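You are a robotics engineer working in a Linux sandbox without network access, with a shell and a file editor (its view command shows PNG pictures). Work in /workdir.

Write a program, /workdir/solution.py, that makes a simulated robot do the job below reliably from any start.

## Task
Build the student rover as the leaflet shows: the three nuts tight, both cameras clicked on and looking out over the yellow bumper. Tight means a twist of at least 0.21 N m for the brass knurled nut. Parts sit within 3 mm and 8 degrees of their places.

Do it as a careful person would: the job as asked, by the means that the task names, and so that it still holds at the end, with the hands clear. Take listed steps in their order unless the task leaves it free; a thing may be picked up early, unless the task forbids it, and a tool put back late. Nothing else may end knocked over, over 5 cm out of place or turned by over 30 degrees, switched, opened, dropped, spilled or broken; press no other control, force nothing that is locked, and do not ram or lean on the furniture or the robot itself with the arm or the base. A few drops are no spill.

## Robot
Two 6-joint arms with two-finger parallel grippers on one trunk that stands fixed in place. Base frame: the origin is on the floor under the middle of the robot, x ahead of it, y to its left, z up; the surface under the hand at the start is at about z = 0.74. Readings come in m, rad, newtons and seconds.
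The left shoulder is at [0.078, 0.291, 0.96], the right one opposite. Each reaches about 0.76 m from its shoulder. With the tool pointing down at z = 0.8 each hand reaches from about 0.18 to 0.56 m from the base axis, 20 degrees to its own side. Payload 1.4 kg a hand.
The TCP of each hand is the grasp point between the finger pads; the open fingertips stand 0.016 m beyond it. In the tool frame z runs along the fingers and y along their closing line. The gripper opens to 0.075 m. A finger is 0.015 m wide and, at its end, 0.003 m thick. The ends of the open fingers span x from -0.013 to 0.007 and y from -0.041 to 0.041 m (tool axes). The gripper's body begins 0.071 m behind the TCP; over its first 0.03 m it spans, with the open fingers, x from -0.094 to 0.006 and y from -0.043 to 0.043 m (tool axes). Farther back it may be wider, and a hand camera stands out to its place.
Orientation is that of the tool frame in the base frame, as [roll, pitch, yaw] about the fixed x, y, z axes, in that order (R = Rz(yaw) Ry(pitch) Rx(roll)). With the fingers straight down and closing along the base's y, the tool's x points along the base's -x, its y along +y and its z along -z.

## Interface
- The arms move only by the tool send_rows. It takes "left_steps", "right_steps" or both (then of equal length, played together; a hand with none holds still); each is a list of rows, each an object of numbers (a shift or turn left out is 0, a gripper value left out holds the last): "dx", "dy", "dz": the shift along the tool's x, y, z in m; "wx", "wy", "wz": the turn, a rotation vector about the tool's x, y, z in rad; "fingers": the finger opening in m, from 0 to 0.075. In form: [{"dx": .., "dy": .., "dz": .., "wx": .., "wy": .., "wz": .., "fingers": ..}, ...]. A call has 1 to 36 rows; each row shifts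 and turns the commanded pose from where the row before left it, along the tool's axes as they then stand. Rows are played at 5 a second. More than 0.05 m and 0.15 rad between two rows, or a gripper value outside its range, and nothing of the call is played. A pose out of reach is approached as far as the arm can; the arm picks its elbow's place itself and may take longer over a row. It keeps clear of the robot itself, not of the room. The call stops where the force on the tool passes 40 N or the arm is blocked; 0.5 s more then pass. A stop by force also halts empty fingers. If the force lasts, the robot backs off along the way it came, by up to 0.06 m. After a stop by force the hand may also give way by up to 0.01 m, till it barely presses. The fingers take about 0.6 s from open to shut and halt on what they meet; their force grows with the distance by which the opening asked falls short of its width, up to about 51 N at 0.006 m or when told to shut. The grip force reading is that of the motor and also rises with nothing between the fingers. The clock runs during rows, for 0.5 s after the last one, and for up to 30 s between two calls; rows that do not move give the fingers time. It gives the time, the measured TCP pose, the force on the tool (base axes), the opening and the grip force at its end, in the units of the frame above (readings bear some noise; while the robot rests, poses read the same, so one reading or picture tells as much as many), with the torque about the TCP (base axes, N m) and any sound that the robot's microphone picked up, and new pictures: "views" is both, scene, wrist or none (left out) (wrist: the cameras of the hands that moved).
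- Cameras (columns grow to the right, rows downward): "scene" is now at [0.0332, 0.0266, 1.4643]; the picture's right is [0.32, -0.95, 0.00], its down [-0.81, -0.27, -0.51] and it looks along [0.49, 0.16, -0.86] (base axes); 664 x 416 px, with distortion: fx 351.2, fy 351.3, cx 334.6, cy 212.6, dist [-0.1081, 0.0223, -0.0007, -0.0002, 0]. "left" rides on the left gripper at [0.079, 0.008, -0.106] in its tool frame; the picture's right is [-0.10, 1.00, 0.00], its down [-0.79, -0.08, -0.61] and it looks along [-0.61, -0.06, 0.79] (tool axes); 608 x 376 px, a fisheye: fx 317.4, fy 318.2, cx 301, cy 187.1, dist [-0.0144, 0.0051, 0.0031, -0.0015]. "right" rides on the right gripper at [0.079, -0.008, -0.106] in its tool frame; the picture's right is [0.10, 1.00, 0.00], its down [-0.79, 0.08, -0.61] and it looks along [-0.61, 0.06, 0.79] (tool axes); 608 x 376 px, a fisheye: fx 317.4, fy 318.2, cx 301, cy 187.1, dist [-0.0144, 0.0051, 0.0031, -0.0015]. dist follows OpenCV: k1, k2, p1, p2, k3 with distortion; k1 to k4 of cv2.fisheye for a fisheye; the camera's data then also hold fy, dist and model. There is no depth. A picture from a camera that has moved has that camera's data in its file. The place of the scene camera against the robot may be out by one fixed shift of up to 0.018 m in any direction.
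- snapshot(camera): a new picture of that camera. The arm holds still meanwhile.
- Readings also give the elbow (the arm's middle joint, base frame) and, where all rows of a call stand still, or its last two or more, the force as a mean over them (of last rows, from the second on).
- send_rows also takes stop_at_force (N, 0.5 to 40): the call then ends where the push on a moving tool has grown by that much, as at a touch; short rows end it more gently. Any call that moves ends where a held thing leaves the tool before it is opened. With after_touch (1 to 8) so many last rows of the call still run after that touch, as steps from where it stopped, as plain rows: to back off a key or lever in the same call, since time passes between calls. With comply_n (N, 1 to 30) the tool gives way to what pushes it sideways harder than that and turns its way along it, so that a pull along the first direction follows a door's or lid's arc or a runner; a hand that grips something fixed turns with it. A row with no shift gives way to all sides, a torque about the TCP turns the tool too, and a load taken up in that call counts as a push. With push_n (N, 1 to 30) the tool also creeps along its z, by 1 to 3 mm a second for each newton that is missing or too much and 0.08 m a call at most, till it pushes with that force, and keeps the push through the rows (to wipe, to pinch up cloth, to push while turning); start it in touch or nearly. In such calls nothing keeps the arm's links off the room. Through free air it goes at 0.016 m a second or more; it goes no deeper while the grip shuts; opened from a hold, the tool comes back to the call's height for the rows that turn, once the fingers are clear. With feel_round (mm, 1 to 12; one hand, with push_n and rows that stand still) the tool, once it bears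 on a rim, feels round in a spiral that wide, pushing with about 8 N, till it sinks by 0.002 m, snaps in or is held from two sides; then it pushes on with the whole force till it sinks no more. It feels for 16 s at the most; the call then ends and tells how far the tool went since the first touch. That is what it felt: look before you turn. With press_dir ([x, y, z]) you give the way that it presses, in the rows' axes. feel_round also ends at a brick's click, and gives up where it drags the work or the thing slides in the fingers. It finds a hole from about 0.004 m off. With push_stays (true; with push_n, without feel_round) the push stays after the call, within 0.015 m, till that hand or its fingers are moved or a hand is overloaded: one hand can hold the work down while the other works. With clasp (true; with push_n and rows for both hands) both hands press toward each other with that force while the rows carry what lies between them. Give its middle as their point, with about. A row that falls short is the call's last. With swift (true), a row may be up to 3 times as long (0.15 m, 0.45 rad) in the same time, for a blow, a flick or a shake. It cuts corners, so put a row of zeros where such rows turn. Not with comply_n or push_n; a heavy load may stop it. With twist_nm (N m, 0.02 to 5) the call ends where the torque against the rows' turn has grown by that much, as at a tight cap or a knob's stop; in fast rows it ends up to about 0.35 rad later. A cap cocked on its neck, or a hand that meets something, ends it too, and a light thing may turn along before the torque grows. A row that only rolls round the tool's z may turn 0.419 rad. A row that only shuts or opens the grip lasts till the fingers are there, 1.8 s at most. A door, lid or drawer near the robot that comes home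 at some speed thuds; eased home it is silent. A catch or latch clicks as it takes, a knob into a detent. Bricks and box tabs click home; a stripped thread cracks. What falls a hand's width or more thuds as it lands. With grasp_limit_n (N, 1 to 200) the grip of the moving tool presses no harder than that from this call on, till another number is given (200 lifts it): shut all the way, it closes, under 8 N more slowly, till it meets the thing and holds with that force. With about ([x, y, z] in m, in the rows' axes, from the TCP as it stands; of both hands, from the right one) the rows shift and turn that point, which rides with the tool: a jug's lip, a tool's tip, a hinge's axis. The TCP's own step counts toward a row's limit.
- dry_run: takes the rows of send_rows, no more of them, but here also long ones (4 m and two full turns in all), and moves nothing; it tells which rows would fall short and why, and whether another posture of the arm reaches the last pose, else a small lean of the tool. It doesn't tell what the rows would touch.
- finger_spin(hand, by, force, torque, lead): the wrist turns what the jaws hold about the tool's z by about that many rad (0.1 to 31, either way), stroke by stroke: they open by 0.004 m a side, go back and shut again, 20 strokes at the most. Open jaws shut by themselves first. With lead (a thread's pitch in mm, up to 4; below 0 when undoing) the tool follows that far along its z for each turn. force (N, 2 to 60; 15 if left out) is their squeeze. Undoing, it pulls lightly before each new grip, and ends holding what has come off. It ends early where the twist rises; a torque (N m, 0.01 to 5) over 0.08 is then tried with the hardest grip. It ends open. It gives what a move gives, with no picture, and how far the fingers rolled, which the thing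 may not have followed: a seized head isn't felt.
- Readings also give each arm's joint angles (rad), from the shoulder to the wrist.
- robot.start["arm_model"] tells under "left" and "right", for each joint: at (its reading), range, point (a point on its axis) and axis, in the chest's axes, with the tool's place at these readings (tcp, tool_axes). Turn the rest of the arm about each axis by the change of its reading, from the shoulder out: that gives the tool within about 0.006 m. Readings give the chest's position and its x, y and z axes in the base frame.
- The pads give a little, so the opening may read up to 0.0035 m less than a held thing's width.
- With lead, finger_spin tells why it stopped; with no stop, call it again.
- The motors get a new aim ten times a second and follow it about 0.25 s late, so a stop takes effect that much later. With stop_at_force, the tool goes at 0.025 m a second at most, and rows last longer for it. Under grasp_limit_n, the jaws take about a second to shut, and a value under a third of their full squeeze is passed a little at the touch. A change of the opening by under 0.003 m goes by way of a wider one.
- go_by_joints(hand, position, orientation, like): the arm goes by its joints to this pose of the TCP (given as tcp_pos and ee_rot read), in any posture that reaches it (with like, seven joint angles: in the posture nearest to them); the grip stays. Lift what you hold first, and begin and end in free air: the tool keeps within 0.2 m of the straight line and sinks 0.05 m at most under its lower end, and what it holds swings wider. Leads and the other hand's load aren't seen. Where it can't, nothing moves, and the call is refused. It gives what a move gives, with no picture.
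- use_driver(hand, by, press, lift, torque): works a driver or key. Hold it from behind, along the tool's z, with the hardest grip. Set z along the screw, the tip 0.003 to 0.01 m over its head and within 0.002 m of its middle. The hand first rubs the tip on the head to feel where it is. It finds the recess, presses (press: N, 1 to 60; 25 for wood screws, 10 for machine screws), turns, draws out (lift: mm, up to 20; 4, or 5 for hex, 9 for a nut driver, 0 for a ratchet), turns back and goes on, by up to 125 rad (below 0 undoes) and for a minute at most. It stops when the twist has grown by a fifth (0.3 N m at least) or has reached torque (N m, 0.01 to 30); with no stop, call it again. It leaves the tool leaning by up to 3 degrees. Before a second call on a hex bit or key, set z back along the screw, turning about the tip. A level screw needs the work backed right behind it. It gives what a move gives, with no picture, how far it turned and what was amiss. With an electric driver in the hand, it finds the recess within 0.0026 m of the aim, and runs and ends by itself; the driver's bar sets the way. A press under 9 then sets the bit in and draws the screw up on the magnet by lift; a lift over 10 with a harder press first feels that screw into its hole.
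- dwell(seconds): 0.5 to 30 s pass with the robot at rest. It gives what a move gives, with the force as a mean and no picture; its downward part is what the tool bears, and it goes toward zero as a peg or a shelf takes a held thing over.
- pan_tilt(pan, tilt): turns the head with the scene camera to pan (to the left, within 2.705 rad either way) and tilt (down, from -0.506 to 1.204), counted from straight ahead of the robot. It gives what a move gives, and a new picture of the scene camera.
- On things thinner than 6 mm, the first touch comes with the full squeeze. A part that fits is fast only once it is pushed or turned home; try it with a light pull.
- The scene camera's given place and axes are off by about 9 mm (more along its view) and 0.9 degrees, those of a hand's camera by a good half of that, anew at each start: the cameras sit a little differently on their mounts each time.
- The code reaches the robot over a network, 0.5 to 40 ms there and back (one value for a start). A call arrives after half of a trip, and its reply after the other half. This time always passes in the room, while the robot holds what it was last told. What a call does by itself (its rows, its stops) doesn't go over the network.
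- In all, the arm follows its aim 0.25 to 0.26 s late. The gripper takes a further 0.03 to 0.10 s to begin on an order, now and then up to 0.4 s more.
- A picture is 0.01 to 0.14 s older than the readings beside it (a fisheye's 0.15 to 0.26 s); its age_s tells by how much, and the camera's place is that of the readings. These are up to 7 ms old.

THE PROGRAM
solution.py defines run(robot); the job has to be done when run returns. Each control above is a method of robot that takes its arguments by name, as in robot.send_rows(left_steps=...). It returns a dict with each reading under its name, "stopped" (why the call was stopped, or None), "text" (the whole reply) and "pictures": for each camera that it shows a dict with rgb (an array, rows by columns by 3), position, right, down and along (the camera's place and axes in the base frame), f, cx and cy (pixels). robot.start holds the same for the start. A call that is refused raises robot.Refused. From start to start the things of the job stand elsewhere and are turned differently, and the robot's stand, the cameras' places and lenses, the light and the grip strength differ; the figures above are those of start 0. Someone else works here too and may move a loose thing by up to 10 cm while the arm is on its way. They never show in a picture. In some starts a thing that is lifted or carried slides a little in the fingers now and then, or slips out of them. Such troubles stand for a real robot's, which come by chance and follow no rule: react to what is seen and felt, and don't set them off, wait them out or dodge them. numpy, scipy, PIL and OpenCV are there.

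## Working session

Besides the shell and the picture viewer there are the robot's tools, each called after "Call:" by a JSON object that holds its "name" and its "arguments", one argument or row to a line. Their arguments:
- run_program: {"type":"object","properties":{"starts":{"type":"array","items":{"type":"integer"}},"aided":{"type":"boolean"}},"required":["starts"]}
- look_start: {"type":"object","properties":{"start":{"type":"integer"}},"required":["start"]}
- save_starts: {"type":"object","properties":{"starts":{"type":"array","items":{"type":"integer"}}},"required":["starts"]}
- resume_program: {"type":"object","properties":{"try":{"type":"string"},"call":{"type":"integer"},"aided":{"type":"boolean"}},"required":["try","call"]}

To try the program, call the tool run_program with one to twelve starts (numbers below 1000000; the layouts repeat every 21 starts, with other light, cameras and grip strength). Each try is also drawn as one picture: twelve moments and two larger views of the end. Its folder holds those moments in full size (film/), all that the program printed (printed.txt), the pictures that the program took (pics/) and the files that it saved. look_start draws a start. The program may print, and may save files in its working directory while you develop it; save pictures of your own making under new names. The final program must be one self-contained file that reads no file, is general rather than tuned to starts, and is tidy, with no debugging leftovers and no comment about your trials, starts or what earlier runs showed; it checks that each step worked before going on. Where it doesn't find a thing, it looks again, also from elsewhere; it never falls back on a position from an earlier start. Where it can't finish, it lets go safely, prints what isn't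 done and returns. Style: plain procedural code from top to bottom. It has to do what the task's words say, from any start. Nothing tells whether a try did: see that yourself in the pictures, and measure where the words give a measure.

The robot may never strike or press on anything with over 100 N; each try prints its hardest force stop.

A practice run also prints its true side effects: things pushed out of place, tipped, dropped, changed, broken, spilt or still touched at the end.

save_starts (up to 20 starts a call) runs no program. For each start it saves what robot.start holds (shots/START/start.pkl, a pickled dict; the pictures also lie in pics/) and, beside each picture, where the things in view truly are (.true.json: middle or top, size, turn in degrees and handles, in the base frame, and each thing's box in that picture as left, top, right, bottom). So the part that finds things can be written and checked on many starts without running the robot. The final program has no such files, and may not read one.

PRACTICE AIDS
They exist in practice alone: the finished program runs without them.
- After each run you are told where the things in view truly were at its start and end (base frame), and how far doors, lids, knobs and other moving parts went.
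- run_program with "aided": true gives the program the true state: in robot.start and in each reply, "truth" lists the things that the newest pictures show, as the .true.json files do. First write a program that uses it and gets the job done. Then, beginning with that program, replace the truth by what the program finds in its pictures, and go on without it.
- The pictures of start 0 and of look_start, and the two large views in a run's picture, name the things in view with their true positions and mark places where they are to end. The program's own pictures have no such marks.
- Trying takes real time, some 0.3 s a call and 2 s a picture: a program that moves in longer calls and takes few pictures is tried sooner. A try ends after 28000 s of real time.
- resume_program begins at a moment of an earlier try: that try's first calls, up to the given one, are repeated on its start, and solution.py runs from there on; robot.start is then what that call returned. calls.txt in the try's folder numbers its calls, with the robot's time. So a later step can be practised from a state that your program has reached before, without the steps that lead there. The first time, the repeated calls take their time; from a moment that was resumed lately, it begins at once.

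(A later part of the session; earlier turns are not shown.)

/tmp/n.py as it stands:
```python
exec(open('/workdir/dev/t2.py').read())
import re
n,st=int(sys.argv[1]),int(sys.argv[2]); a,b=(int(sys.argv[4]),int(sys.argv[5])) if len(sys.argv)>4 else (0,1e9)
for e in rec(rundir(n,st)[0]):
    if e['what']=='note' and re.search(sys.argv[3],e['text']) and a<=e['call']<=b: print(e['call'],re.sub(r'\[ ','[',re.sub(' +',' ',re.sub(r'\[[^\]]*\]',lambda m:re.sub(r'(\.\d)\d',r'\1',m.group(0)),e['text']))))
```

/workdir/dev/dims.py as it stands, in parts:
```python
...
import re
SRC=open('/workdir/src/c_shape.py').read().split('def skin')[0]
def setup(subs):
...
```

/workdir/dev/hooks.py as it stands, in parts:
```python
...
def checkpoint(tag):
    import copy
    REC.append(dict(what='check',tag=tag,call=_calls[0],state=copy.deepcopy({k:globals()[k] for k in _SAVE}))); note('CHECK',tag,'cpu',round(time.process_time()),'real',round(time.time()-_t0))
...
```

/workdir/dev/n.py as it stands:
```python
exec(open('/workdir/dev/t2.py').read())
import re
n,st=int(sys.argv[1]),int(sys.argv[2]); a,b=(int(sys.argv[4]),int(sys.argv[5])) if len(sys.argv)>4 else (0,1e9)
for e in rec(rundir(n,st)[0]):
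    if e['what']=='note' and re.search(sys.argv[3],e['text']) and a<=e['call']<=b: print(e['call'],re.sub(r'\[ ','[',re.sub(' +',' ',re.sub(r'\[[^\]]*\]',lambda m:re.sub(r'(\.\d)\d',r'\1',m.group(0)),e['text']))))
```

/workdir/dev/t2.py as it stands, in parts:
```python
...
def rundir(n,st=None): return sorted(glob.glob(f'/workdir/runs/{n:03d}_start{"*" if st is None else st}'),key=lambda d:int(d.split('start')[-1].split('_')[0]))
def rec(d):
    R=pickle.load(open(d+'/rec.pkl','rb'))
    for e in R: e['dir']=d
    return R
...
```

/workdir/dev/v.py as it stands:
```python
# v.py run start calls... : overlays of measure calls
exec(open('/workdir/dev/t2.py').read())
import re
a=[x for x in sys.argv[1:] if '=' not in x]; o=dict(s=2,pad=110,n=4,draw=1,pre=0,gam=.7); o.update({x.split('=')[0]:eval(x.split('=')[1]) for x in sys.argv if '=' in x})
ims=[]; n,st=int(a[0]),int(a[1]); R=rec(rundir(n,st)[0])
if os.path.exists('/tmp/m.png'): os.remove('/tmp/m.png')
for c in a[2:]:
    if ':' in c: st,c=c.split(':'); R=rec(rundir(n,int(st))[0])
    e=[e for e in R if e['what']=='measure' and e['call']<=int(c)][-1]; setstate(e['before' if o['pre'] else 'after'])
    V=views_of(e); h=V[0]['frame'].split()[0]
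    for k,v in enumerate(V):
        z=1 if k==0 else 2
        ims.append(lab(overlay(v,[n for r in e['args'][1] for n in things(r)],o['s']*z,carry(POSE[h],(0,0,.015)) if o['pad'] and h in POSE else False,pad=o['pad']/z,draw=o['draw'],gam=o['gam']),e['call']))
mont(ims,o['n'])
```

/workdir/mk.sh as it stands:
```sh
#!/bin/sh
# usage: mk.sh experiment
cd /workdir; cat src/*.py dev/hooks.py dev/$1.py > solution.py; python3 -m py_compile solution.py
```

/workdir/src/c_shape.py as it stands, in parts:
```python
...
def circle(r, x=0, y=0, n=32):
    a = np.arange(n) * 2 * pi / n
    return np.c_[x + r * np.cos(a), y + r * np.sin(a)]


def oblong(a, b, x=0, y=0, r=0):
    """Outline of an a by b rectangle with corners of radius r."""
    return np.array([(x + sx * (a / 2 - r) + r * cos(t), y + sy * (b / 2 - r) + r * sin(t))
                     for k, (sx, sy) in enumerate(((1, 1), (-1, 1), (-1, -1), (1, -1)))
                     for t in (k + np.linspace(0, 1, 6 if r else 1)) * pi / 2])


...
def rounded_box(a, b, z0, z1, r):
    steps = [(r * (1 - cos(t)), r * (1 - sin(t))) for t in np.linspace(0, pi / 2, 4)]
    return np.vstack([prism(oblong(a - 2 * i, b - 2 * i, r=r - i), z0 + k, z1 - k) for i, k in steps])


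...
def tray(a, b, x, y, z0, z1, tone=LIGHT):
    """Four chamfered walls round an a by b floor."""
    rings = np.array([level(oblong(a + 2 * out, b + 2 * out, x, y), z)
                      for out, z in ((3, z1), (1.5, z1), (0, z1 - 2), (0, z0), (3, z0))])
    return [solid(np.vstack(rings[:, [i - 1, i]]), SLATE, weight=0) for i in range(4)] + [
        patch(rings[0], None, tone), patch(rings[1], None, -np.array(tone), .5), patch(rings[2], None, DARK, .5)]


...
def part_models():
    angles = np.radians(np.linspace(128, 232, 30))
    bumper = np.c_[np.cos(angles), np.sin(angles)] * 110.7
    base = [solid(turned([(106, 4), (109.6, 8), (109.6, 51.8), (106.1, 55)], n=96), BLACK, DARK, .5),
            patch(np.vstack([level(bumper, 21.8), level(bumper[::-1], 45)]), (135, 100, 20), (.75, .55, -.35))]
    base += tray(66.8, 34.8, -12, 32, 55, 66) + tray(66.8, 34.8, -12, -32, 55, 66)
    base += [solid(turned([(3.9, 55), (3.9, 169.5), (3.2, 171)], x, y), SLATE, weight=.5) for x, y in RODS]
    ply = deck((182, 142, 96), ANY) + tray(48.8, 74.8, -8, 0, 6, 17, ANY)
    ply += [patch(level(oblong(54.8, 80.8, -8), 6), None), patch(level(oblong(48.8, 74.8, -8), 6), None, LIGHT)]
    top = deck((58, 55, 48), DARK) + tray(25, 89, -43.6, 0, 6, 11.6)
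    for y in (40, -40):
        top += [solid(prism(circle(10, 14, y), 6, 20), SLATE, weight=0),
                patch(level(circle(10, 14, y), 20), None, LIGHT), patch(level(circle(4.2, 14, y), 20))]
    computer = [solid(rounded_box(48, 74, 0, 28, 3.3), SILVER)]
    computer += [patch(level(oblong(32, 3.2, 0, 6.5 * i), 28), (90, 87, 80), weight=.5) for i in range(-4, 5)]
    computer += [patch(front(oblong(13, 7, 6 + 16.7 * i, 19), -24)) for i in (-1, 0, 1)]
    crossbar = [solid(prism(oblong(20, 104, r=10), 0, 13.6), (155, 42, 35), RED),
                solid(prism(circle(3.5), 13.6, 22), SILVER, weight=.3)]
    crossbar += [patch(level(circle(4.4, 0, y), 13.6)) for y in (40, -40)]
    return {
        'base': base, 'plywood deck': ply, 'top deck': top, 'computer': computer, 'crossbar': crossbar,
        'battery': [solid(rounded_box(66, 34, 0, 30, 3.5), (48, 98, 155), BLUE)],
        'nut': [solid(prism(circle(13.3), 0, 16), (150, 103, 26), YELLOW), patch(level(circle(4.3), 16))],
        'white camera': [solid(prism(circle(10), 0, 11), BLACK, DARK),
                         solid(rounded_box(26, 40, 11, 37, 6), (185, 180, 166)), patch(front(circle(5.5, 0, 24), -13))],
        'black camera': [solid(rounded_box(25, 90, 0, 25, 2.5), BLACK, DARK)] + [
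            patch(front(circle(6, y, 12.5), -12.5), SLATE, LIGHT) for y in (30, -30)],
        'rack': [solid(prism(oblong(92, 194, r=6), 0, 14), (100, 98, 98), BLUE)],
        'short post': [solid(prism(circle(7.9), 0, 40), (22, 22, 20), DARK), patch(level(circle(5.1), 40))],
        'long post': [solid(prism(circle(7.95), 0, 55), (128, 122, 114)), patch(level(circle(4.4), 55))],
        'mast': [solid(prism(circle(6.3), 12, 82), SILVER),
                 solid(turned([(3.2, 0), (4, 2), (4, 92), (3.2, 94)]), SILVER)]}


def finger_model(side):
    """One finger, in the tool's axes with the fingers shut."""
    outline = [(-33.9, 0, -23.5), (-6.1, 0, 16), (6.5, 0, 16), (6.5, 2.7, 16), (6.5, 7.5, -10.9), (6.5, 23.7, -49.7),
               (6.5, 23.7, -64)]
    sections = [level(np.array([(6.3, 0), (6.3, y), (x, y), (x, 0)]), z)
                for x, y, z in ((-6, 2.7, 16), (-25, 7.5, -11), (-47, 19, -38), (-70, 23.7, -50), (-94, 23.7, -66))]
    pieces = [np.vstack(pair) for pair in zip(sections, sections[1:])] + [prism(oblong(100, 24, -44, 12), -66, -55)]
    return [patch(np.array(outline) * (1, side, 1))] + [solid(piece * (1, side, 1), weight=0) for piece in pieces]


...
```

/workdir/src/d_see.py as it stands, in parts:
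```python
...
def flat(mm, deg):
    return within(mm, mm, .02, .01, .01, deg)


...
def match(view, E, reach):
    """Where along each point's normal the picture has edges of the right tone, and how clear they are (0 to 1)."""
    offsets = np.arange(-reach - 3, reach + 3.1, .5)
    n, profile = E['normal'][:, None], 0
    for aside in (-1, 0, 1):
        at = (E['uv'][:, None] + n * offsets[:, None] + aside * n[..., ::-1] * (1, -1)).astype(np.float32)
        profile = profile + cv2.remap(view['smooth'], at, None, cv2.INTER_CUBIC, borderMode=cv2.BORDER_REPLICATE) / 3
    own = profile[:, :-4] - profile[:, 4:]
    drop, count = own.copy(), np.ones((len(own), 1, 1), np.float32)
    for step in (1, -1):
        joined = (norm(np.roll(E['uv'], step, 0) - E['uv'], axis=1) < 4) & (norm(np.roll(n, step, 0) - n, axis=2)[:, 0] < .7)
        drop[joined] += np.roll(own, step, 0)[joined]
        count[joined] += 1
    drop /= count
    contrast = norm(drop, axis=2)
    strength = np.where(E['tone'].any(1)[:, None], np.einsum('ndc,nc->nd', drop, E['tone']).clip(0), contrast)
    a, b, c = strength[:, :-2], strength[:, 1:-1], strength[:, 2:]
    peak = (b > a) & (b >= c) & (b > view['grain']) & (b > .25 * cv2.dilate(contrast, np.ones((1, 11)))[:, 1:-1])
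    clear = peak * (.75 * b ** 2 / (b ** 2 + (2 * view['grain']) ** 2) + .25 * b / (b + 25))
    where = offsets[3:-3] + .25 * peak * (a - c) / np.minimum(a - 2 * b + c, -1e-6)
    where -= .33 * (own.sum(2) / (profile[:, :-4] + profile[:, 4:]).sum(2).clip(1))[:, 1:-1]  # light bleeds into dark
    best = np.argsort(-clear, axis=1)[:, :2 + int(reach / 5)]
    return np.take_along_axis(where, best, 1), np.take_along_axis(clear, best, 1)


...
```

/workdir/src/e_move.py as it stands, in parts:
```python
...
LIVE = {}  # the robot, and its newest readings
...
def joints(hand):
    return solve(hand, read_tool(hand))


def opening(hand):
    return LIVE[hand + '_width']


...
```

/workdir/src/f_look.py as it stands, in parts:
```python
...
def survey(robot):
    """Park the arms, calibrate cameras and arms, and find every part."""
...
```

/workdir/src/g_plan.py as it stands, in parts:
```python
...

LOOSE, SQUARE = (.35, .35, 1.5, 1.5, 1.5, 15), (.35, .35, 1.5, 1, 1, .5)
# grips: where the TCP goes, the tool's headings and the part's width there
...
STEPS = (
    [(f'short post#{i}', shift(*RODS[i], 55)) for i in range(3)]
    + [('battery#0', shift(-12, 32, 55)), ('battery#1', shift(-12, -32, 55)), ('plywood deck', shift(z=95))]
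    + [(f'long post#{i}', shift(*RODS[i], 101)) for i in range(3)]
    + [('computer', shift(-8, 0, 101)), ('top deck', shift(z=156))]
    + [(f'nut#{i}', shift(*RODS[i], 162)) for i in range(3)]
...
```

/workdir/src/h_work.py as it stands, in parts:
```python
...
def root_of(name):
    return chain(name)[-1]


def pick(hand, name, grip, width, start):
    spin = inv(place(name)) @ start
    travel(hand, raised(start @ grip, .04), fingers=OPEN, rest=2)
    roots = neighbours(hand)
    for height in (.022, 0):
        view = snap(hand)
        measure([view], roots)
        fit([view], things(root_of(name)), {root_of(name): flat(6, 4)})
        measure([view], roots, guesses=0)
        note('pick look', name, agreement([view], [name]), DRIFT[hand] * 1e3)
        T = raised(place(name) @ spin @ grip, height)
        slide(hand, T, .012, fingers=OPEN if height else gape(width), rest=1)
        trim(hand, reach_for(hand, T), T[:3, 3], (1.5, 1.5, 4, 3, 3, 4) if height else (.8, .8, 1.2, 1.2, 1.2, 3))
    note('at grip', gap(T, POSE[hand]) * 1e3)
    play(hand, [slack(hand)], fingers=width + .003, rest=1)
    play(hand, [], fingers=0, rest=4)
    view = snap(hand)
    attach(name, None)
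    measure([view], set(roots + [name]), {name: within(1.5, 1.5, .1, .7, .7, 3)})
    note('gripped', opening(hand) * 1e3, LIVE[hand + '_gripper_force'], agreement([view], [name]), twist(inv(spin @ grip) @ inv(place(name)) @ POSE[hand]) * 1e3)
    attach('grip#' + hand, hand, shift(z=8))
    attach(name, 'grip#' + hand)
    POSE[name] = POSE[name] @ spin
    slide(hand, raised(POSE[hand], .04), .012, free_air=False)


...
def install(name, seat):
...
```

```bash
cd /workdir && python3 - <<'E'
s=open('src/c_shape.py').read()
for a,b in (("((3, z1), (1.5, z1), (0, z1 - 2),","((2.95, z1), (1.25, z1), (.2, z1 - 1.8),"),("55, 66) + tray(66.8, 34.8, -12, -32, 55, 66)","55, 66.1) + tray(66.8, 34.8, -12, -32, 55, 66.1)"),
(", -8",", -7.8"),("rounded_box(66, 34, 0, 30, 3.5)","rounded_box(65.5, 33.6, 0, 30, 3)"),("oblong(92, 194, r=6)","oblong(92.2, 194.3, r=6.3)"),("circle(6.3), 12","circle(6.47), 12"),
("(-33.9, 0, -23.5), (-6.1, 0, 16), (6.5, 0, 16), (6.5, 2.7, 16), (6.5, 7.5, -10.9), (6.5, 23.7, -49.7),\n               (6.5, 23.7, -64)","(-33.4, 0, -23.5), (-6.15, 0, 16), (6.5, 0, 16), (6.5, 2.8, 16), (6.5, 7.65, -10.8), (6.5, 24.1, -50.2),\n               (6.5, 24.1, -64)")):
    assert a in s,a; s=s.replace(a,b)
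open('src/c_shape.py','w').write(s)
s=open('src/g_plan.py').read().replace('-8,','-7.8,').replace('.35, .35','.5, .5'); open('src/g_plan.py','w').write(s)
s=open('src/d_see.py').read().replace("where -= .33","where -= .6"); open('src/d_see.py','w').write(s)
s=open('src/h_work.py').read().replace("{root_of(name): flat(6, 4)})","{root_of(name): flat(9, 4)}, 150)"); open('src/h_work.py','w').write(s)
E
grep -n "\-7\.8" src/*.py | cut -c1-170
cat > dev/x1.py <<'E'
OBSERVE=False
def experiment(robot):
    survey(robot); checkpoint('survey')
    for name,seat in STEPS[:11]: install(name,seat)
E
./mk.sh x1
```

```text
src/c_shape.py:82:    ply = deck((182, 142, 96), ANY) + tray(48.8, 74.8, -7.8, 0, 6, 17, ANY)
src/c_shape.py:83:    ply += [patch(level(oblong(54.8, 80.8, -7.8), 6), None), patch(level(oblong(48.8, 74.8, -7.8), 6), None, LIGHT)]
src/g_plan.py:16:    'plywood deck': dict(grips=[((-7.8, 0, 24), (90, -90), 55)], entry=76, tolerance=(.5, .5, 1.5, .7, .7, .3)),
src/g_plan.py:85:    + [('computer', shift(-7.8, 0, 101)), ('top deck', shift(z=156))]
```

Call:
{"name": "run_program", "arguments": {
  "starts": [1,2,3,6],
  "aided": true
}}

```text
start 1: the program ran to its end; ended at 516 s after 416 calls; force stops 0; side effects: none; picture: runs/012_start1/film.png
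truly, at the start (base frame, m): round drive base middle [0.499, 0.238, 0.826], turned -87.0 degrees; blue battery pack middle [0.451, 0.031, 0.755], turned -91.0 degrees; blue battery pack middle [0.542, 0.081, 0.755], turned -78.0 degrees; short black post middle [0.534, 0.02, 0.774], turned -90.0 degrees; long silver post middle [0.586, 0.02, 0.782], turned -90.0 degrees; short black post middle [0.534, -0.03, 0.774], turned -90.0 degrees; long silver post middle [0.586, -0.03, 0.782], turned -90.0 degrees; short black post middle [0.534, -0.08, 0.774], turned -90.0 degrees; long silver post middle [0.586, -0.08, 0.782], turned -90.0 degrees; plywood deck middle [0.351, 0.496, 0.748], turned -88.0 degrees; mini computer middle [0.459, -0.131, 0.754], turned -63.0 degrees; black top deck middle [0.53, 0.476, 0.75], turned -87.0 degrees; mast rod middle [0.534, -0.13, 0.789], turned -90.0 degrees; mast rod middle [0.586, -0.13, 0.789], turned -90.0 degrees; red crossbar middle [0.332, 0.287, 0.751], turned -64.0 degrees; brass knurled nut middle [0.351, 0.065, 0.748], turned -171.0 degrees
truly, at the end (base frame, m): round drive base middle [0.499, 0.238, 0.826], turned -87.0 degrees; short black post middle [0.472, 0.162, 0.815], turned -67.0 degrees; long silver post middle [0.473, 0.162, 0.868], turned -68.0 degrees; plywood deck middle [0.503, 0.238, 0.843], turned -88.0 degrees; black top deck middle [0.503, 0.239, 0.906], turned -87.0 degrees; mast rod middle [0.534, -0.13, 0.789], turned -90.0 degrees; mast rod middle [0.586, -0.13, 0.789], turned -90.0 degrees; red crossbar middle [0.332, 0.287, 0.751], turned -64.0 degrees; brass knurled nut middle [0.351, 0.065, 0.748], turned -171.0 degrees; brass knurled nut middle [0.415, -0.038, 0.748], turned 154.0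 degrees; brass knurled nut middle [0.356, -0.047, 0.748], turned -172.0 degrees; stereo camera middle [0.291, 0.024, 0.753], turned -107.0 degrees; white mast camera middle [0.279, 0.128, 0.757], turned -90.0 degrees; leaflet middle [0.752, 0.278, 0.873], turned -82.0 degrees; yellow cover plate middle [0.44, -0.325, 0.747], turned -90.0 degrees; red spoke plate middle [0.545, -0.47, 0.747], turned -90.0 degrees

start 2: the program ran to its end; ended at 589 s after 472 calls; force stops 0; side effects: none; picture: runs/012_start2/film.png
truly, at the start (base frame, m): round drive base middle [0.488, 0.23, 0.826], turned -80.0 degrees; blue battery pack middle [0.458, 0.058, 0.755], turned -88.0 degrees; blue battery pack middle [0.457, -0.011, 0.755], turned -82.0 degrees; short black post middle [0.534, 0.02, 0.774], turned -90.0 degrees; long silver post middle [0.586, 0.02, 0.782], turned -90.0 degrees; short black post middle [0.534, -0.03, 0.774], turned -90.0 degrees; long silver post middle [0.586, -0.03, 0.782], turned -90.0 degrees; short black post middle [0.534, -0.08, 0.774], turned -90.0 degrees; long silver post middle [0.586, -0.08, 0.782], turned -90.0 degrees; plywood deck middle [0.367, 0.511, 0.748], turned -94.0 degrees; mini computer middle [0.421, -0.145, 0.754], turned -101.0 degrees; black top deck middle [0.533, 0.494, 0.75], turned -87.0 degrees; mast rod middle [0.534, -0.13, 0.789], turned -90.0 degrees; mast rod middle [0.586, -0.13, 0.789], turned -90.0 degrees; red crossbar middle [0.296, 0.245, 0.751], turned -111.0 degrees; brass knurled nut middle [0.362, 0.032, 0.748], turned 179.0 degrees
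truly, at the end (base frame, m): round drive base middle [0.488, 0.23, 0.826], turned -80.0 degrees; long silver post middle [0.445, 0.298, 0.868], turned -58.0 degrees; long silver post middle [0.471, 0.15, 0.868], turned -70.0 degrees; plywood deck middle [0.491, 0.231, 0.843], turned -80.0 degrees; black top deck middle [0.492, 0.231, 0.906], turned -80.0 degrees; mast rod middle [0.534, -0.13, 0.789], turned -90.0 degrees; mast rod middle [0.586, -0.13, 0.789], turned -90.0 degrees; red crossbar middle [0.296, 0.245, 0.751], turned -111.0 degrees; brass knurled nut middle [0.362, 0.032, 0.748], turned 179.0 degrees; brass knurled nut middle [0.371, -0.012, 0.748], turned 176.0 degrees; brass knurled nut middle [0.319, -0.086, 0.748], turned -142.0 degrees; stereo camera middle [0.306, 0.034, 0.753], turned -85.0 degrees; white mast camera middle [0.327, 0.15, 0.757], turned -88.0 degrees; leaflet middle [0.783, 0.289, 0.873], turned -80.0 degrees; yellow cover plate middle [0.44, -0.325, 0.747], turned -90.0 degrees; black roller middle [0.32, -0.384, 0.756], turned -90.0 degrees

start 3: the program ran to its end; ended at 525 s after 416 calls; force stops 0; side effects: none; picture: runs/012_start3/film.png
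truly, at the start (base frame, m): round drive base middle [0.483, 0.229, 0.826], turned -98.0 degrees; blue battery pack middle [0.462, 0.056, 0.755], turned -105.0 degrees; blue battery pack middle [0.441, -0.004, 0.755], turned -91.0 degrees; short black post middle [0.534, 0.02, 0.774], turned -90.0 degrees; long silver post middle [0.586, 0.02, 0.782], turned -90.0 degrees; short black post middle [0.534, -0.03, 0.774], turned -90.0 degrees; long silver post middle [0.586, -0.03, 0.782], turned -90.0 degrees; short black post middle [0.534, -0.08, 0.774], turned -90.0 degrees; long silver post middle [0.586, -0.08, 0.782], turned -90.0 degrees; plywood deck middle [0.354, 0.489, 0.748], turned -88.0 degrees; mini computer middle [0.462, -0.101, 0.754], turned -84.0 degrees; black top deck middle [0.539, 0.475, 0.75], turned -90.0 degrees; mast rod middle [0.534, -0.13, 0.789], turned -90.0 degrees; mast rod middle [0.586, -0.13, 0.789], turned -90.0 degrees; red crossbar middle [0.299, 0.262, 0.751], turned -70.0 degrees; brass knurled nut middle [0.383, 0.068, 0.748], turned 159.0 degrees
truly, at the end (base frame, m): round drive base middle [0.483, 0.229, 0.826], turned -98.0 degrees; short black post middle [0.444, 0.159, 0.815], turned -67.0 degrees; long silver post middle [0.444, 0.159, 0.868], turned -68.0 degrees; plywood deck middle [0.487, 0.229, 0.843], turned -98.0 degrees; black top deck middle [0.488, 0.229, 0.906], turned -98.0 degrees; mast rod middle [0.534, -0.13, 0.789], turned -90.0 degrees; mast rod middle [0.586, -0.13, 0.789], turned -90.0 degrees; red crossbar middle [0.299, 0.262, 0.751], turned -70.0 degrees; brass knurled nut middle [0.383, 0.068, 0.748], turned 159.0 degrees; brass knurled nut middle [0.284, 0.064, 0.748], turned 157.0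 degrees; brass knurled nut middle [0.327, -0.103, 0.748], turned -179.0 degrees; stereo camera middle [0.28, -0.018, 0.753], turned -85.0 degrees; white mast camera middle [0.319, 0.161, 0.757], turned -78.0 degrees; leaflet middle [0.743, 0.231, 0.873], turned -96.0 degrees; yellow cover plate middle [0.44, -0.325, 0.747], turned -90.0 degrees; black roller middle [0.32, -0.384, 0.756], turned -90.0 degrees

start 6: the program ran to its end; ended at 185 s after 148 calls; force stops 0; side effects: rt short is still touched; picture: runs/012_start6/film.png
truly, at the start (base frame, m): round drive base middle [0.476, 0.236, 0.826], turned -91.0 degrees; blue battery pack middle [0.515, 0.091, 0.755], turned -89.0 degrees; blue battery pack middle [0.435, 0.034, 0.755], turned -80.0 degrees; short black post middle [0.534, 0.02, 0.774], turned -90.0 degrees; long silver post middle [0.586, 0.02, 0.782], turned -90.0 degrees; short black post middle [0.534, -0.03, 0.774], turned -90.0 degrees; long silver post middle [0.586, -0.03, 0.782], turned -90.0 degrees; short black post middle [0.534, -0.08, 0.774], turned -90.0 degrees; long silver post middle [0.586, -0.08, 0.782], turned -90.0 degrees; plywood deck middle [0.35, 0.472, 0.748], turned -95.0 degrees; mini computer middle [0.455, -0.118, 0.754], turned -80.0 degrees; black top deck middle [0.536, 0.475, 0.75], turned -81.0 degrees; mast rod middle [0.534, -0.13, 0.789], turned -90.0 degrees; mast rod middle [0.586, -0.13, 0.789], turned -90.0 degrees; red crossbar middle [0.298, 0.26, 0.751], turned -87.0 degrees; brass knurled nut middle [0.343, 0.061, 0.748], turned 163.0 degrees
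truly, at the end (base frame, m): round drive base middle [0.476, 0.236, 0.826], turned -91.0 degrees; blue battery pack middle [0.515, 0.091, 0.755], turned -89.0 degrees; blue battery pack middle [0.435, 0.034, 0.755], turned -80.0 degrees; short black post middle [0.534, 0.235, 0.815], turned -61.0 degrees; long silver post middle [0.586, 0.02, 0.782], turned -90.0 degrees; short black post middle [0.449, 0.312, 0.938], turned -50.0 degrees; long silver post middle [0.586, -0.03, 0.782], turned -90.0 degrees; short black post middle [0.534, -0.08, 0.774], turned -90.0 degrees; long silver post middle [0.586, -0.08, 0.782], turned -90.0 degrees; plywood deck middle [0.35, 0.472, 0.748], turned -95.0 degrees; mini computer middle [0.455, -0.118, 0.754], turned -80.0 degrees; black top deck middle [0.536, 0.475, 0.75], turned -81.0 degrees; mast rod middle [0.534, -0.13, 0.789], turned -90.0 degrees; mast rod middle [0.586, -0.13, 0.789], turned -90.0 degrees; red crossbar middle [0.298, 0.26, 0.751], turned -87.0 degrees; brass knurled nut middle [0.343, 0.061, 0.748], turned 163.0 degrees
ent call last):
  File "solution.py", line 1187, in run
    try: experiment(_Robot(robot))
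         ~~~~~~~~~~^^^^^^^^^^^^^^^
  File "solution.py", line 1193, in experiment
    for name,seat in STEPS[:11]: install(name,seat)
                                 ~~~~~~~^^^^^^^^^^^
  File "solution.py", line 1142, in install
    put('left', name, goal, width)
    ~~~^^^^^^^^^^^^^^^^^^^^^^^^^^^
  File "solution.py", line 1083, in put
    raise Trouble('did not go in')
<run_path>.Trouble: did not go in
```

```bash
cd /workdir; python3 dev/n.py 12 6 'hover|ENGAGE|gripped|engage' 50 150 | cut -c1-110; for s in 1 2 3; do python3 dev/n.py 12 $s 'ENGAGE|CHECK (end|put top)|bring' | cut -c1-110; done; python3 dev/v.py 12 6 80 90 148 s=3 pad=80 n=3
```

```text
50 hover 3 [-0.2 0. 5.0 5.8 -17.8 26.5] [6.0 9.5 -16.6 13.2 21.7 25.7]
53 hover 4 [0.7 -0.1 5.3 6.9 -22.4 28.8] [7.0 10.5 -18.2 18.4 24.9 28.0]
54 engage [0.3 -0.0 -14.7 9.6 -0.6 29.1] [0.6, -0.3, 3.1]
55 ENGAGE short post#0 0 [0.1 -0.2 -14.1 9.8 0.3 27.4]
73 gripped 15.0 53.2 0.21 [1.1 -1.2 4.6 -4.8 6.8 -11.0]
76 hover 0 [-0.1 -1.0 14.4 5. 1.2 -1.7] [5.6 -3.2 46.9 -58.5 6.3 0.9]
79 hover 1 [1.3 0.1 6.9 -4.9 -31.2 1.2] [-3.2 13.9 -14.6 18.8 -5.8 1.0]
83 hover 2 [0.6 0.0 5.9 -4.9 -29.0 0.0] [-3.0 13.8 -17.6 19.5 -6.3 0.0]
84 engage [0.7 0.4 0.5 -5.6 -19.0 1.0] [-1.6, 0.2, 14.5]
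85 ENGAGE short post#1 0 [0.4 0.0 1.5 -7.8 -20.1 0.0]
87 hover 0 [-0.1 1.1 7.5 -2.4 9.3 3.4] [-4.1 -15.6 35.7 -43.2 -2.3 0.4]
92 hover 1 [-1.1 0.3 4.6 -4.1 -5.7 -2.7] [-3.6 -0.6 1.7 -9.0 -6.9 -3.5]
96 hover 2 [1.2 -0.3 5.4 -5.6 -18.8 -11.6] [-3.9 2.2 -2.9 5.9 -12.9 -10.7 ]
100 hover 3 [0.5 0.1 5. -2.9 -15.7 -18.9] [-4.8 1.9 -3.0 3.1 -14.4 -19.2]
101 engage [1.1 0.3 0.5 -3.9 -9.6 -20.8] [-0.5, 0.3, 12.9]
102 ENGAGE short post#1 1 [0.9 0.2 1.6 -2.5 -11.8 -18.3 ]
104 hover 0 [-0.5 1.2 10.9 -2.3 3.2 -2.0] [-5.1 -6.5 36.9 -47.4 -5.4 -5.2]
110 hover 1 [-0.0 0.8 3.4 -7.2 -5.5 6.3] [-5.6 -6. 3.3 -5.4 -6.0 4.1]
114 hover 2 [-0.0 0.2 4.0 -10.3 -1.1 9.8] [-4.9 -9.2 10.9 -14.2 -6.7 9.3 ]
117 hover 3 [1.3 -0.6 5.1 -14.0 -13.0 1.2] [-5.5 -3.4 4.5 -1.6 -14.6 3.1 ]
122 hover 4 [-0.8 0.4 4.5 -3.6 2.2 -12.6] [-5.1 -9. 13.8 -21.0 -11.8 -13.7]
126 hover 5 [1.1 -0.3 5.2 -8.1 -12.4 -13.7] [-5.4 -3.1 4.7 -2.9 -16.7 -12.7]
131 hover 6 [-0.8 0.8 4.5 1.0 13.5 -22.5] [-4.9 -18.7 29.0 -38.1 -12.3 -24.6]
136 engage [5.3 0.3 0.8 -5.1 -8.3 -18.5] [0.6, -0.1, 8.6]
137 ENGAGE short post#1 2 [6.3 -0.3 1.6 -7.2 -28.9 -19.5 ]
139 hover 0 [-0.9 1.8 9.1 -2.4 7.8 2.2] [-6.2 -10.4 35.6 -46.8 -3.9 -2.4]
145 hover 1 [0.0 0.1 5.3 -6.8 -9.8 -3.2] [-4.6 -1.2 4.0 -6.6 -10. -3.5]
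146 engage [-0.2 0.4 -0.2 -7.4 0.1 -3.1] [-0.6, -0.9, 11.7]
147 ENGAGE short post#1 3 [-0.8 0.3 0.7 -7.2 3.0 -3.1]
51 ENGAGE short post#0 0 [-0.6 0.1 -12.5 4.3 7.5 4.8]
87 ENGAGE short post#1 0 [-0.4 -0.0 -9.7 -3.6 10.6 26.3 ]
111 ENGAGE short post#2 0 [-0.0 0.0 -11.0 6.1 3.3 -5.9]
161 ENGAGE battery#0 0 [-0.6 0.2 -10.7 0.5 -1.5 -3.0]
194 ENGAGE battery#1 0 [-0.8 -1.6 -10.4 3.1 6.8 -1.0]
224 ENGAGE plywood deck 0 [0.7 0.5 -8.5 4.8 2.7 -0.7]
272 ENGAGE long post#0 0 [0.1 0.1 -13.8 1.9 6.1 5.0]
304 ENGAGE long post#1 0 [-0.6 -0.1 -11.9 -3.5 14.0 6.7]
334 ENGAGE long post#2 0 [0.3 -0.4 -13.2 -1.4 7.1 4.6]
375 ENGAGE computer 0 [-0.7 -0.2 -10.5 -4.1 10.3 -2.3]
410 ENGAGE top deck 0 [-1.5 0.9 -14.4 -0.1 12.4 -3.0]
416 CHECK put top deck cpu 46 real 979
416 CHECK end cpu 46 real 979
56 ENGAGE short post#0 0 [-0.8 0.0 -14.5 6.5 0.1 8.8]
94 ENGAGE short post#1 0 [-1.0 0.0 -11.5 3.1 6.4 13.6]
134 ENGAGE short post#2 0 [0.1 -0.3 -10.4 2.9 1.2 23.5]
140 bring battery#0 left 3.54 5.0 [0.4 0.0] 0.0
194 ENGAGE battery#0 0 [-1.9 1.4 -9.0 17.4 -7.2 3.8]
200 bring battery#1 right 4.06 10.0 [0.3 0.1 ] 30.0
256 ENGAGE battery#1 0 [-0.2 -0.2 -11.1 3.0 3.6 1.6]
306 ENGAGE plywood deck 0 [0.1 0.4 -10.0 -7.4 12.4 1.5]
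331 ENGAGE long post#0 0 [-0.7 0.0 -13.5 -0.3 3.4 3.7]
358 ENGAGE long post#1 0 [0.5 -0.2 -12.6 -3.9 11.1 6.7]
401 ENGAGE long post#2 0 [0.6 -0.4 -15.3 7.9 8.3 -5.4]
439 ENGAGE computer 0 [-0.3 0.1 -10.6 -1.2 8.5 -4.8 ]
466 ENGAGE top deck 0 [-0.2 0.7 -14.8 -2.4 10.4 18.3]
472 CHECK put top deck cpu 53 real 1059
472 CHECK end cpu 53 real 1059
49 ENGAGE short post#0 0 [0.7 -0.1 -10.2 0.4 2.0 14.3]
82 ENGAGE short post#1 0 [0.3 0.3 -10.7 -6.1 12.8 -4.3]
117 ENGAGE short post#2 0 [-0.0 0.1 -13.2 -7. 11.5 0.6 ]
156 ENGAGE battery#0 0 [-0.6 0.3 -8.5 -4.9 6.4 0.9]
187 ENGAGE battery#1 0 [0.0 -1.0 -10.8 -12.9 8.5 2.3]
220 ENGAGE plywood deck 0 [0.0 0.3 -10.7 -2.0 6.4 6.9]
256 ENGAGE long post#0 0 [1.4 -0.0 -10.7 -1.8 0.5 12.9]
286 ENGAGE long post#1 0 [0.3 -0.0 -11.7 -7.2 12.0 4.0]
319 ENGAGE long post#2 0 [-0.3 0. -15.9 -1.2 18.4 -6.2]
370 ENGAGE computer 0 [-0.2 0.2 -5.4 9.3 19.6 -3.1]
410 ENGAGE top deck 0 [-1.0 -1.4 -12.1 -4.7 15.6 -2.4]
416 CHECK put top deck cpu 49 real 1005
416 CHECK end cpu 49 real 1005
```

View /tmp/m.png

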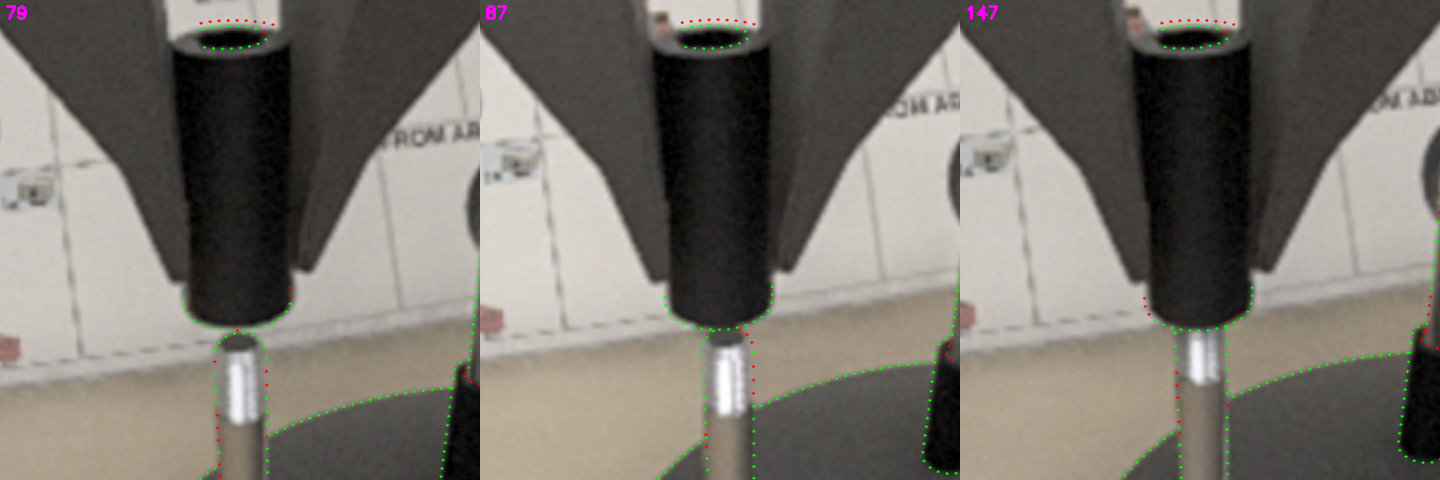

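```bash
cd /workdir && python3 dev/n.py 12 6 '.' 58 76 | cut -c1-130; python3 dev/v.py 12 6 64 70 73 s=2 pad=130 n=3
```

```text
61 SEATED short post#0 0.68 [-0.1 -0.4 0.0 0.5 5.4 0.0]
61 CHECK put short post#0 cpu 23 real 184
61 PLAN short post#1 0.8 30.0 -40.37 -0.71
63 pick look short post#1 0.79 [-1.0 -0.1 0.4 6.3 -4.5 -0.9]
65 pick look short post#1 0.8 [-0.2 -0.5 3.7 4. -13.9 -0.7]
70 at grip [-0.4 0.3 -0.8 2.5 -9.2 9.6]
73 gripped 15.0 53.2 0.21 [1.1 -1.2 4.6 -4.8 6.8 -11.0]
74 CHECK picked short post#1 cpu 24 real 211
76 load 0.63 0.74 [-0.3 0.2 0.2 -3.4 0.6 2.0]
76 hover 0 [-0.1 -1.0 14.4 5. 1.2 -1.7] [5.6 -3.2 46.9 -58.5 6.3 0.9]
```

View /tmp/m.png

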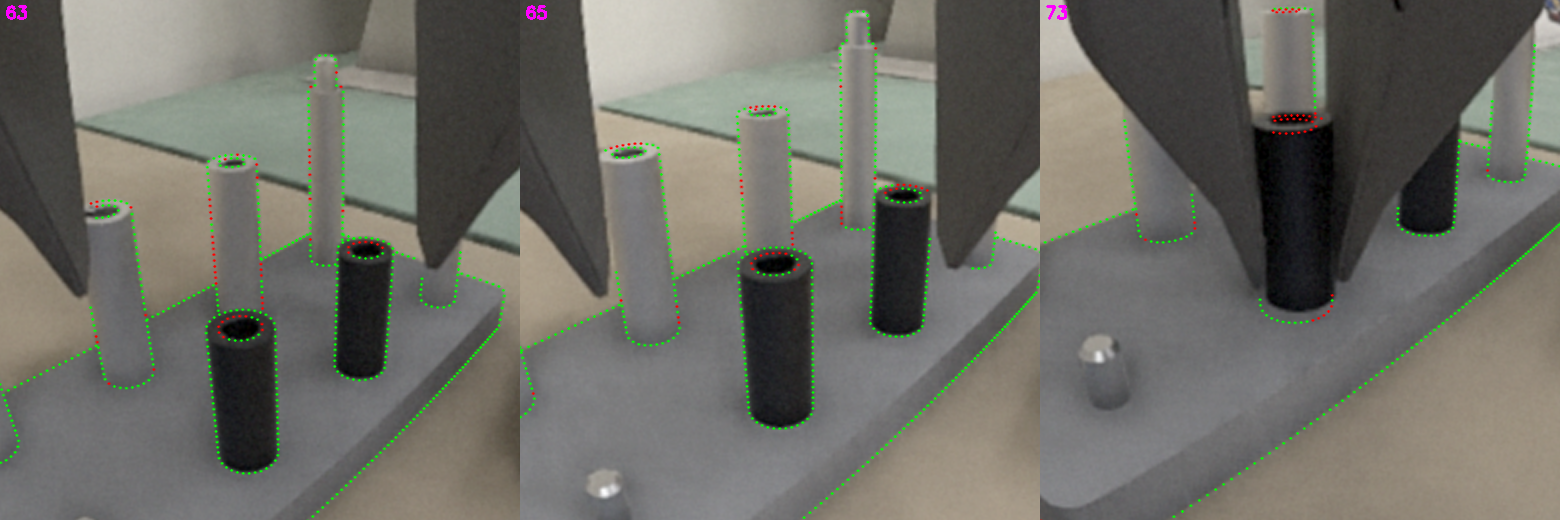

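```bash
cd /workdir && cat > dev/c.py <<'E'
# c.py run start call0 call1 [hand]: per-call joint table
import sys; sys.argv[0]='n.py'
exec(open('/workdir/dev/t2.py').read())
n,st,a,b=map(int,sys.argv[1:5]); h=sys.argv[5] if len(sys.argv)>5 else 'left'; last=None
f=lambda x,d=0:' '.join(f'{v:5.{d}f}' for v in x)
for e in rec(rundir(n,st)[0]):
    if e['what']=='call' and h+'_tcp_pos' in e['reply']:
        LIVE.update(e['reply']); q=joints(h)
        if a<=e['call']<=b and last is not None: print(e['call'],'dq',f((q-last)*1e3),'|aim-q',f((e['aim'][h]-q)*1e3),'|z',f([LIVE[h+'_tcp_pos'][2]*1e3],1),'|F',f(LIVE[h+'_contact_force'],1),'|T',f(LIVE[h+'_ft_torque'],2),'w',f([opening(h)*1e3],1),LIVE['stopped'] or '')
        last=q
E
python3 dev/c.py 12 6 62 100 | cut -c1-125; python3 - <<'E'
exec(open('/workdir/dev/t2.py').read())
for d in rundir(12):
    s=rec(d)[-1]['state']; print(d,s['LEAD']['left']*1e3,s['KICK']['left']*1e3,sep='\n')
e=[e for e in rec(d) if e['what']=='call'][60]; print(e['reply'].keys(), e['reply']['text'])
E
```

```text
62 dq  -466   441  -467   -83    46    48 |aim-q     3    28     6   -14     8     6 |z 823.1 |F   0.7  -1.4   2.6 |T  0.06  
64 dq     8    32    21   -49     8    -1 |aim-q     5    25     6   -14     9   -11 |z 802.5 |F  -3.3   1.9   2.2 |T  0.08 -
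66 dq     1    34    27   -63    -1    -7 |aim-q     5    30     4    -6     2    -6 |z 779.9 |F  -0.1  -0.8   2.9 |T  0.09  
67 dq    -2     1    15     1    -6     0 |aim-q     2     5   -16    -1    -0    -1 |z 774.5 |F  -1.0   1.2  -0.2 |T  0.00  
68 dq     1    -2     3   -14    -0    -2 |aim-q     1     4   -12     5    -1    -2 |z 775.8 |F  -0.8   0.0   0.4 |T -0.01  
69 dq    -0     1    -2     1    -2    -2 |aim-q     1     2    -5    -1    -1    -0 |z 776.0 |F  -3.6   2.2   0.0 |T  0.01 -
70 dq     0    -0    -0    -0    -2     0 |aim-q     1     2    -6     0    -1    -1 |z 776.1 |F  -3.1   1.3  -0.3 |T -0.04 -
71 dq     0    -0     1    -0     0     0 |aim-q     1     3    -4     0    -1    -1 |z 776.1 |F  -0.6   0.1  -0.1 |T -0.02 -
72 dq    -0     1    -2     2     4    -0 |aim-q     1     2    -3    -1    -5    -1 |z 776.1 |F   0.3  -0.2   0.0 |T -0.02 -
74 dq     1   -40   -50   108    -1    -1 |aim-q    -0   -33   -26    17    -0     1 |z 805.9 |F   0.3  -0.6  -3.8 |T -0.03 -
75 dq   618  -900   860    32   -46   -59 |aim-q     6   -23    13   -18    -6    -9 |z 945.2 |F   5.5  -0.4   0.9 |T -0.04  
77 dq     8    -4    41   -51    10     2 |aim-q     1   -23    16   -21     6    -1 |z 937.0 |F   6.8  -0.2   1.4 |T  0.04  
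78 dq    -1    -0     2    -4    -0    -2 |aim-q     2   -22    14   -17     6     0 |z 937.0 |F   6.1   0.2   0.9 |T  0.02  
80 dq    -0    14    -1     4    -2    -0 |aim-q     1    -8    -1    -3     1    -2 |z 931.9 |F  -0.1  -1.1  -1.7 |T  0.03 -
81 dq     0   -12     1    -1     3     4 |aim-q     1     6    -4     0    -1    -1 |z 935.9 |F   1.5  -0.6   0.4 |T -0.03  
82 dq    -1     2    -2     2    -1    -0 |aim-q     2     4    -2    -2    -0    -0 |z 935.8 |F   0.5  -0.5   0.9 |T  0.00  
84 dq     1    13     3    -6     0    -0 |aim-q    -0    53    35   -44    -1    -1 |z 930.4 |F  -1.6   0.2  14.5 |T -0.07  
86 dq    -3    15   -55    70    -8     1 |aim-q    -3    18   -21    13   -12    -2 |z 937.4 |F  -5.7   0.1  -2.3 |T -0.10 -
88 dq    -1   -16    33   -40    -1    -1 |aim-q    -4   -23    14   -19   -11     1 |z 935.4 |F   7.3   0.9   1.1 |T -0.03  
89 dq     1    10     3    -3     5    -2 |aim-q    -0    -7    -6     0    -2    -1 |z 930.8 |F   0.4   0.5  -1.8 |T  0.05 -
90 dq     1   -12     1    -1     4     6 |aim-q    -0     4    -4    -2    -1    -3 |z 934.8 |F   0.1   0.3   0.8 |T  0.01  
91 dq     1     0     0    -0     0     1 |aim-q    -1     3    -4    -2    -1    -4 |z 934.7 |F  -1.3  -0.1   0.6 |T -0.02  
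93 dq     0     1    -2    -2     5     3 |aim-q     1     1    -1    -7    -3    -1 |z 935.0 |F   0.4  -1.2   0.0 |T  0.01  
94 dq     0    -0     0    -4     0     4 |aim-q     1     2    -3    -0    -0     0 |z 935.4 |F  -0.7  -0.5  -0.2 |T  0.01  
95 dq    -0    -0     0    -0    -0    -0 |aim-q     1     2    -3    -0    -0     1 |z 935.4 |F  -0.8  -1.3  -0.3 |T  0.01  
97 dq    -0     1    -1     2     0     8 |aim-q     1     1    -1    -1    -0    -2 |z 935.4 |F  -1.6  -0.1  -0.5 |T -0.01 -
98 dq     0    -2     3    -0    -1    -1 |aim-q     1     3    -5     1     1     0 |z 935.1 |F   0.0  -0.3  -0.2 |T  0.02 -
99 dq     0     0    -0     0     0     0 |aim-q     1     3    -5     1     1     0 |z 935.1 |F  -0.6  -0.5  -0.6 |T  0.05  Traceback (most recent call last):
  File "<stdin>", line 3, in <module>
KeyError: 'state'
```

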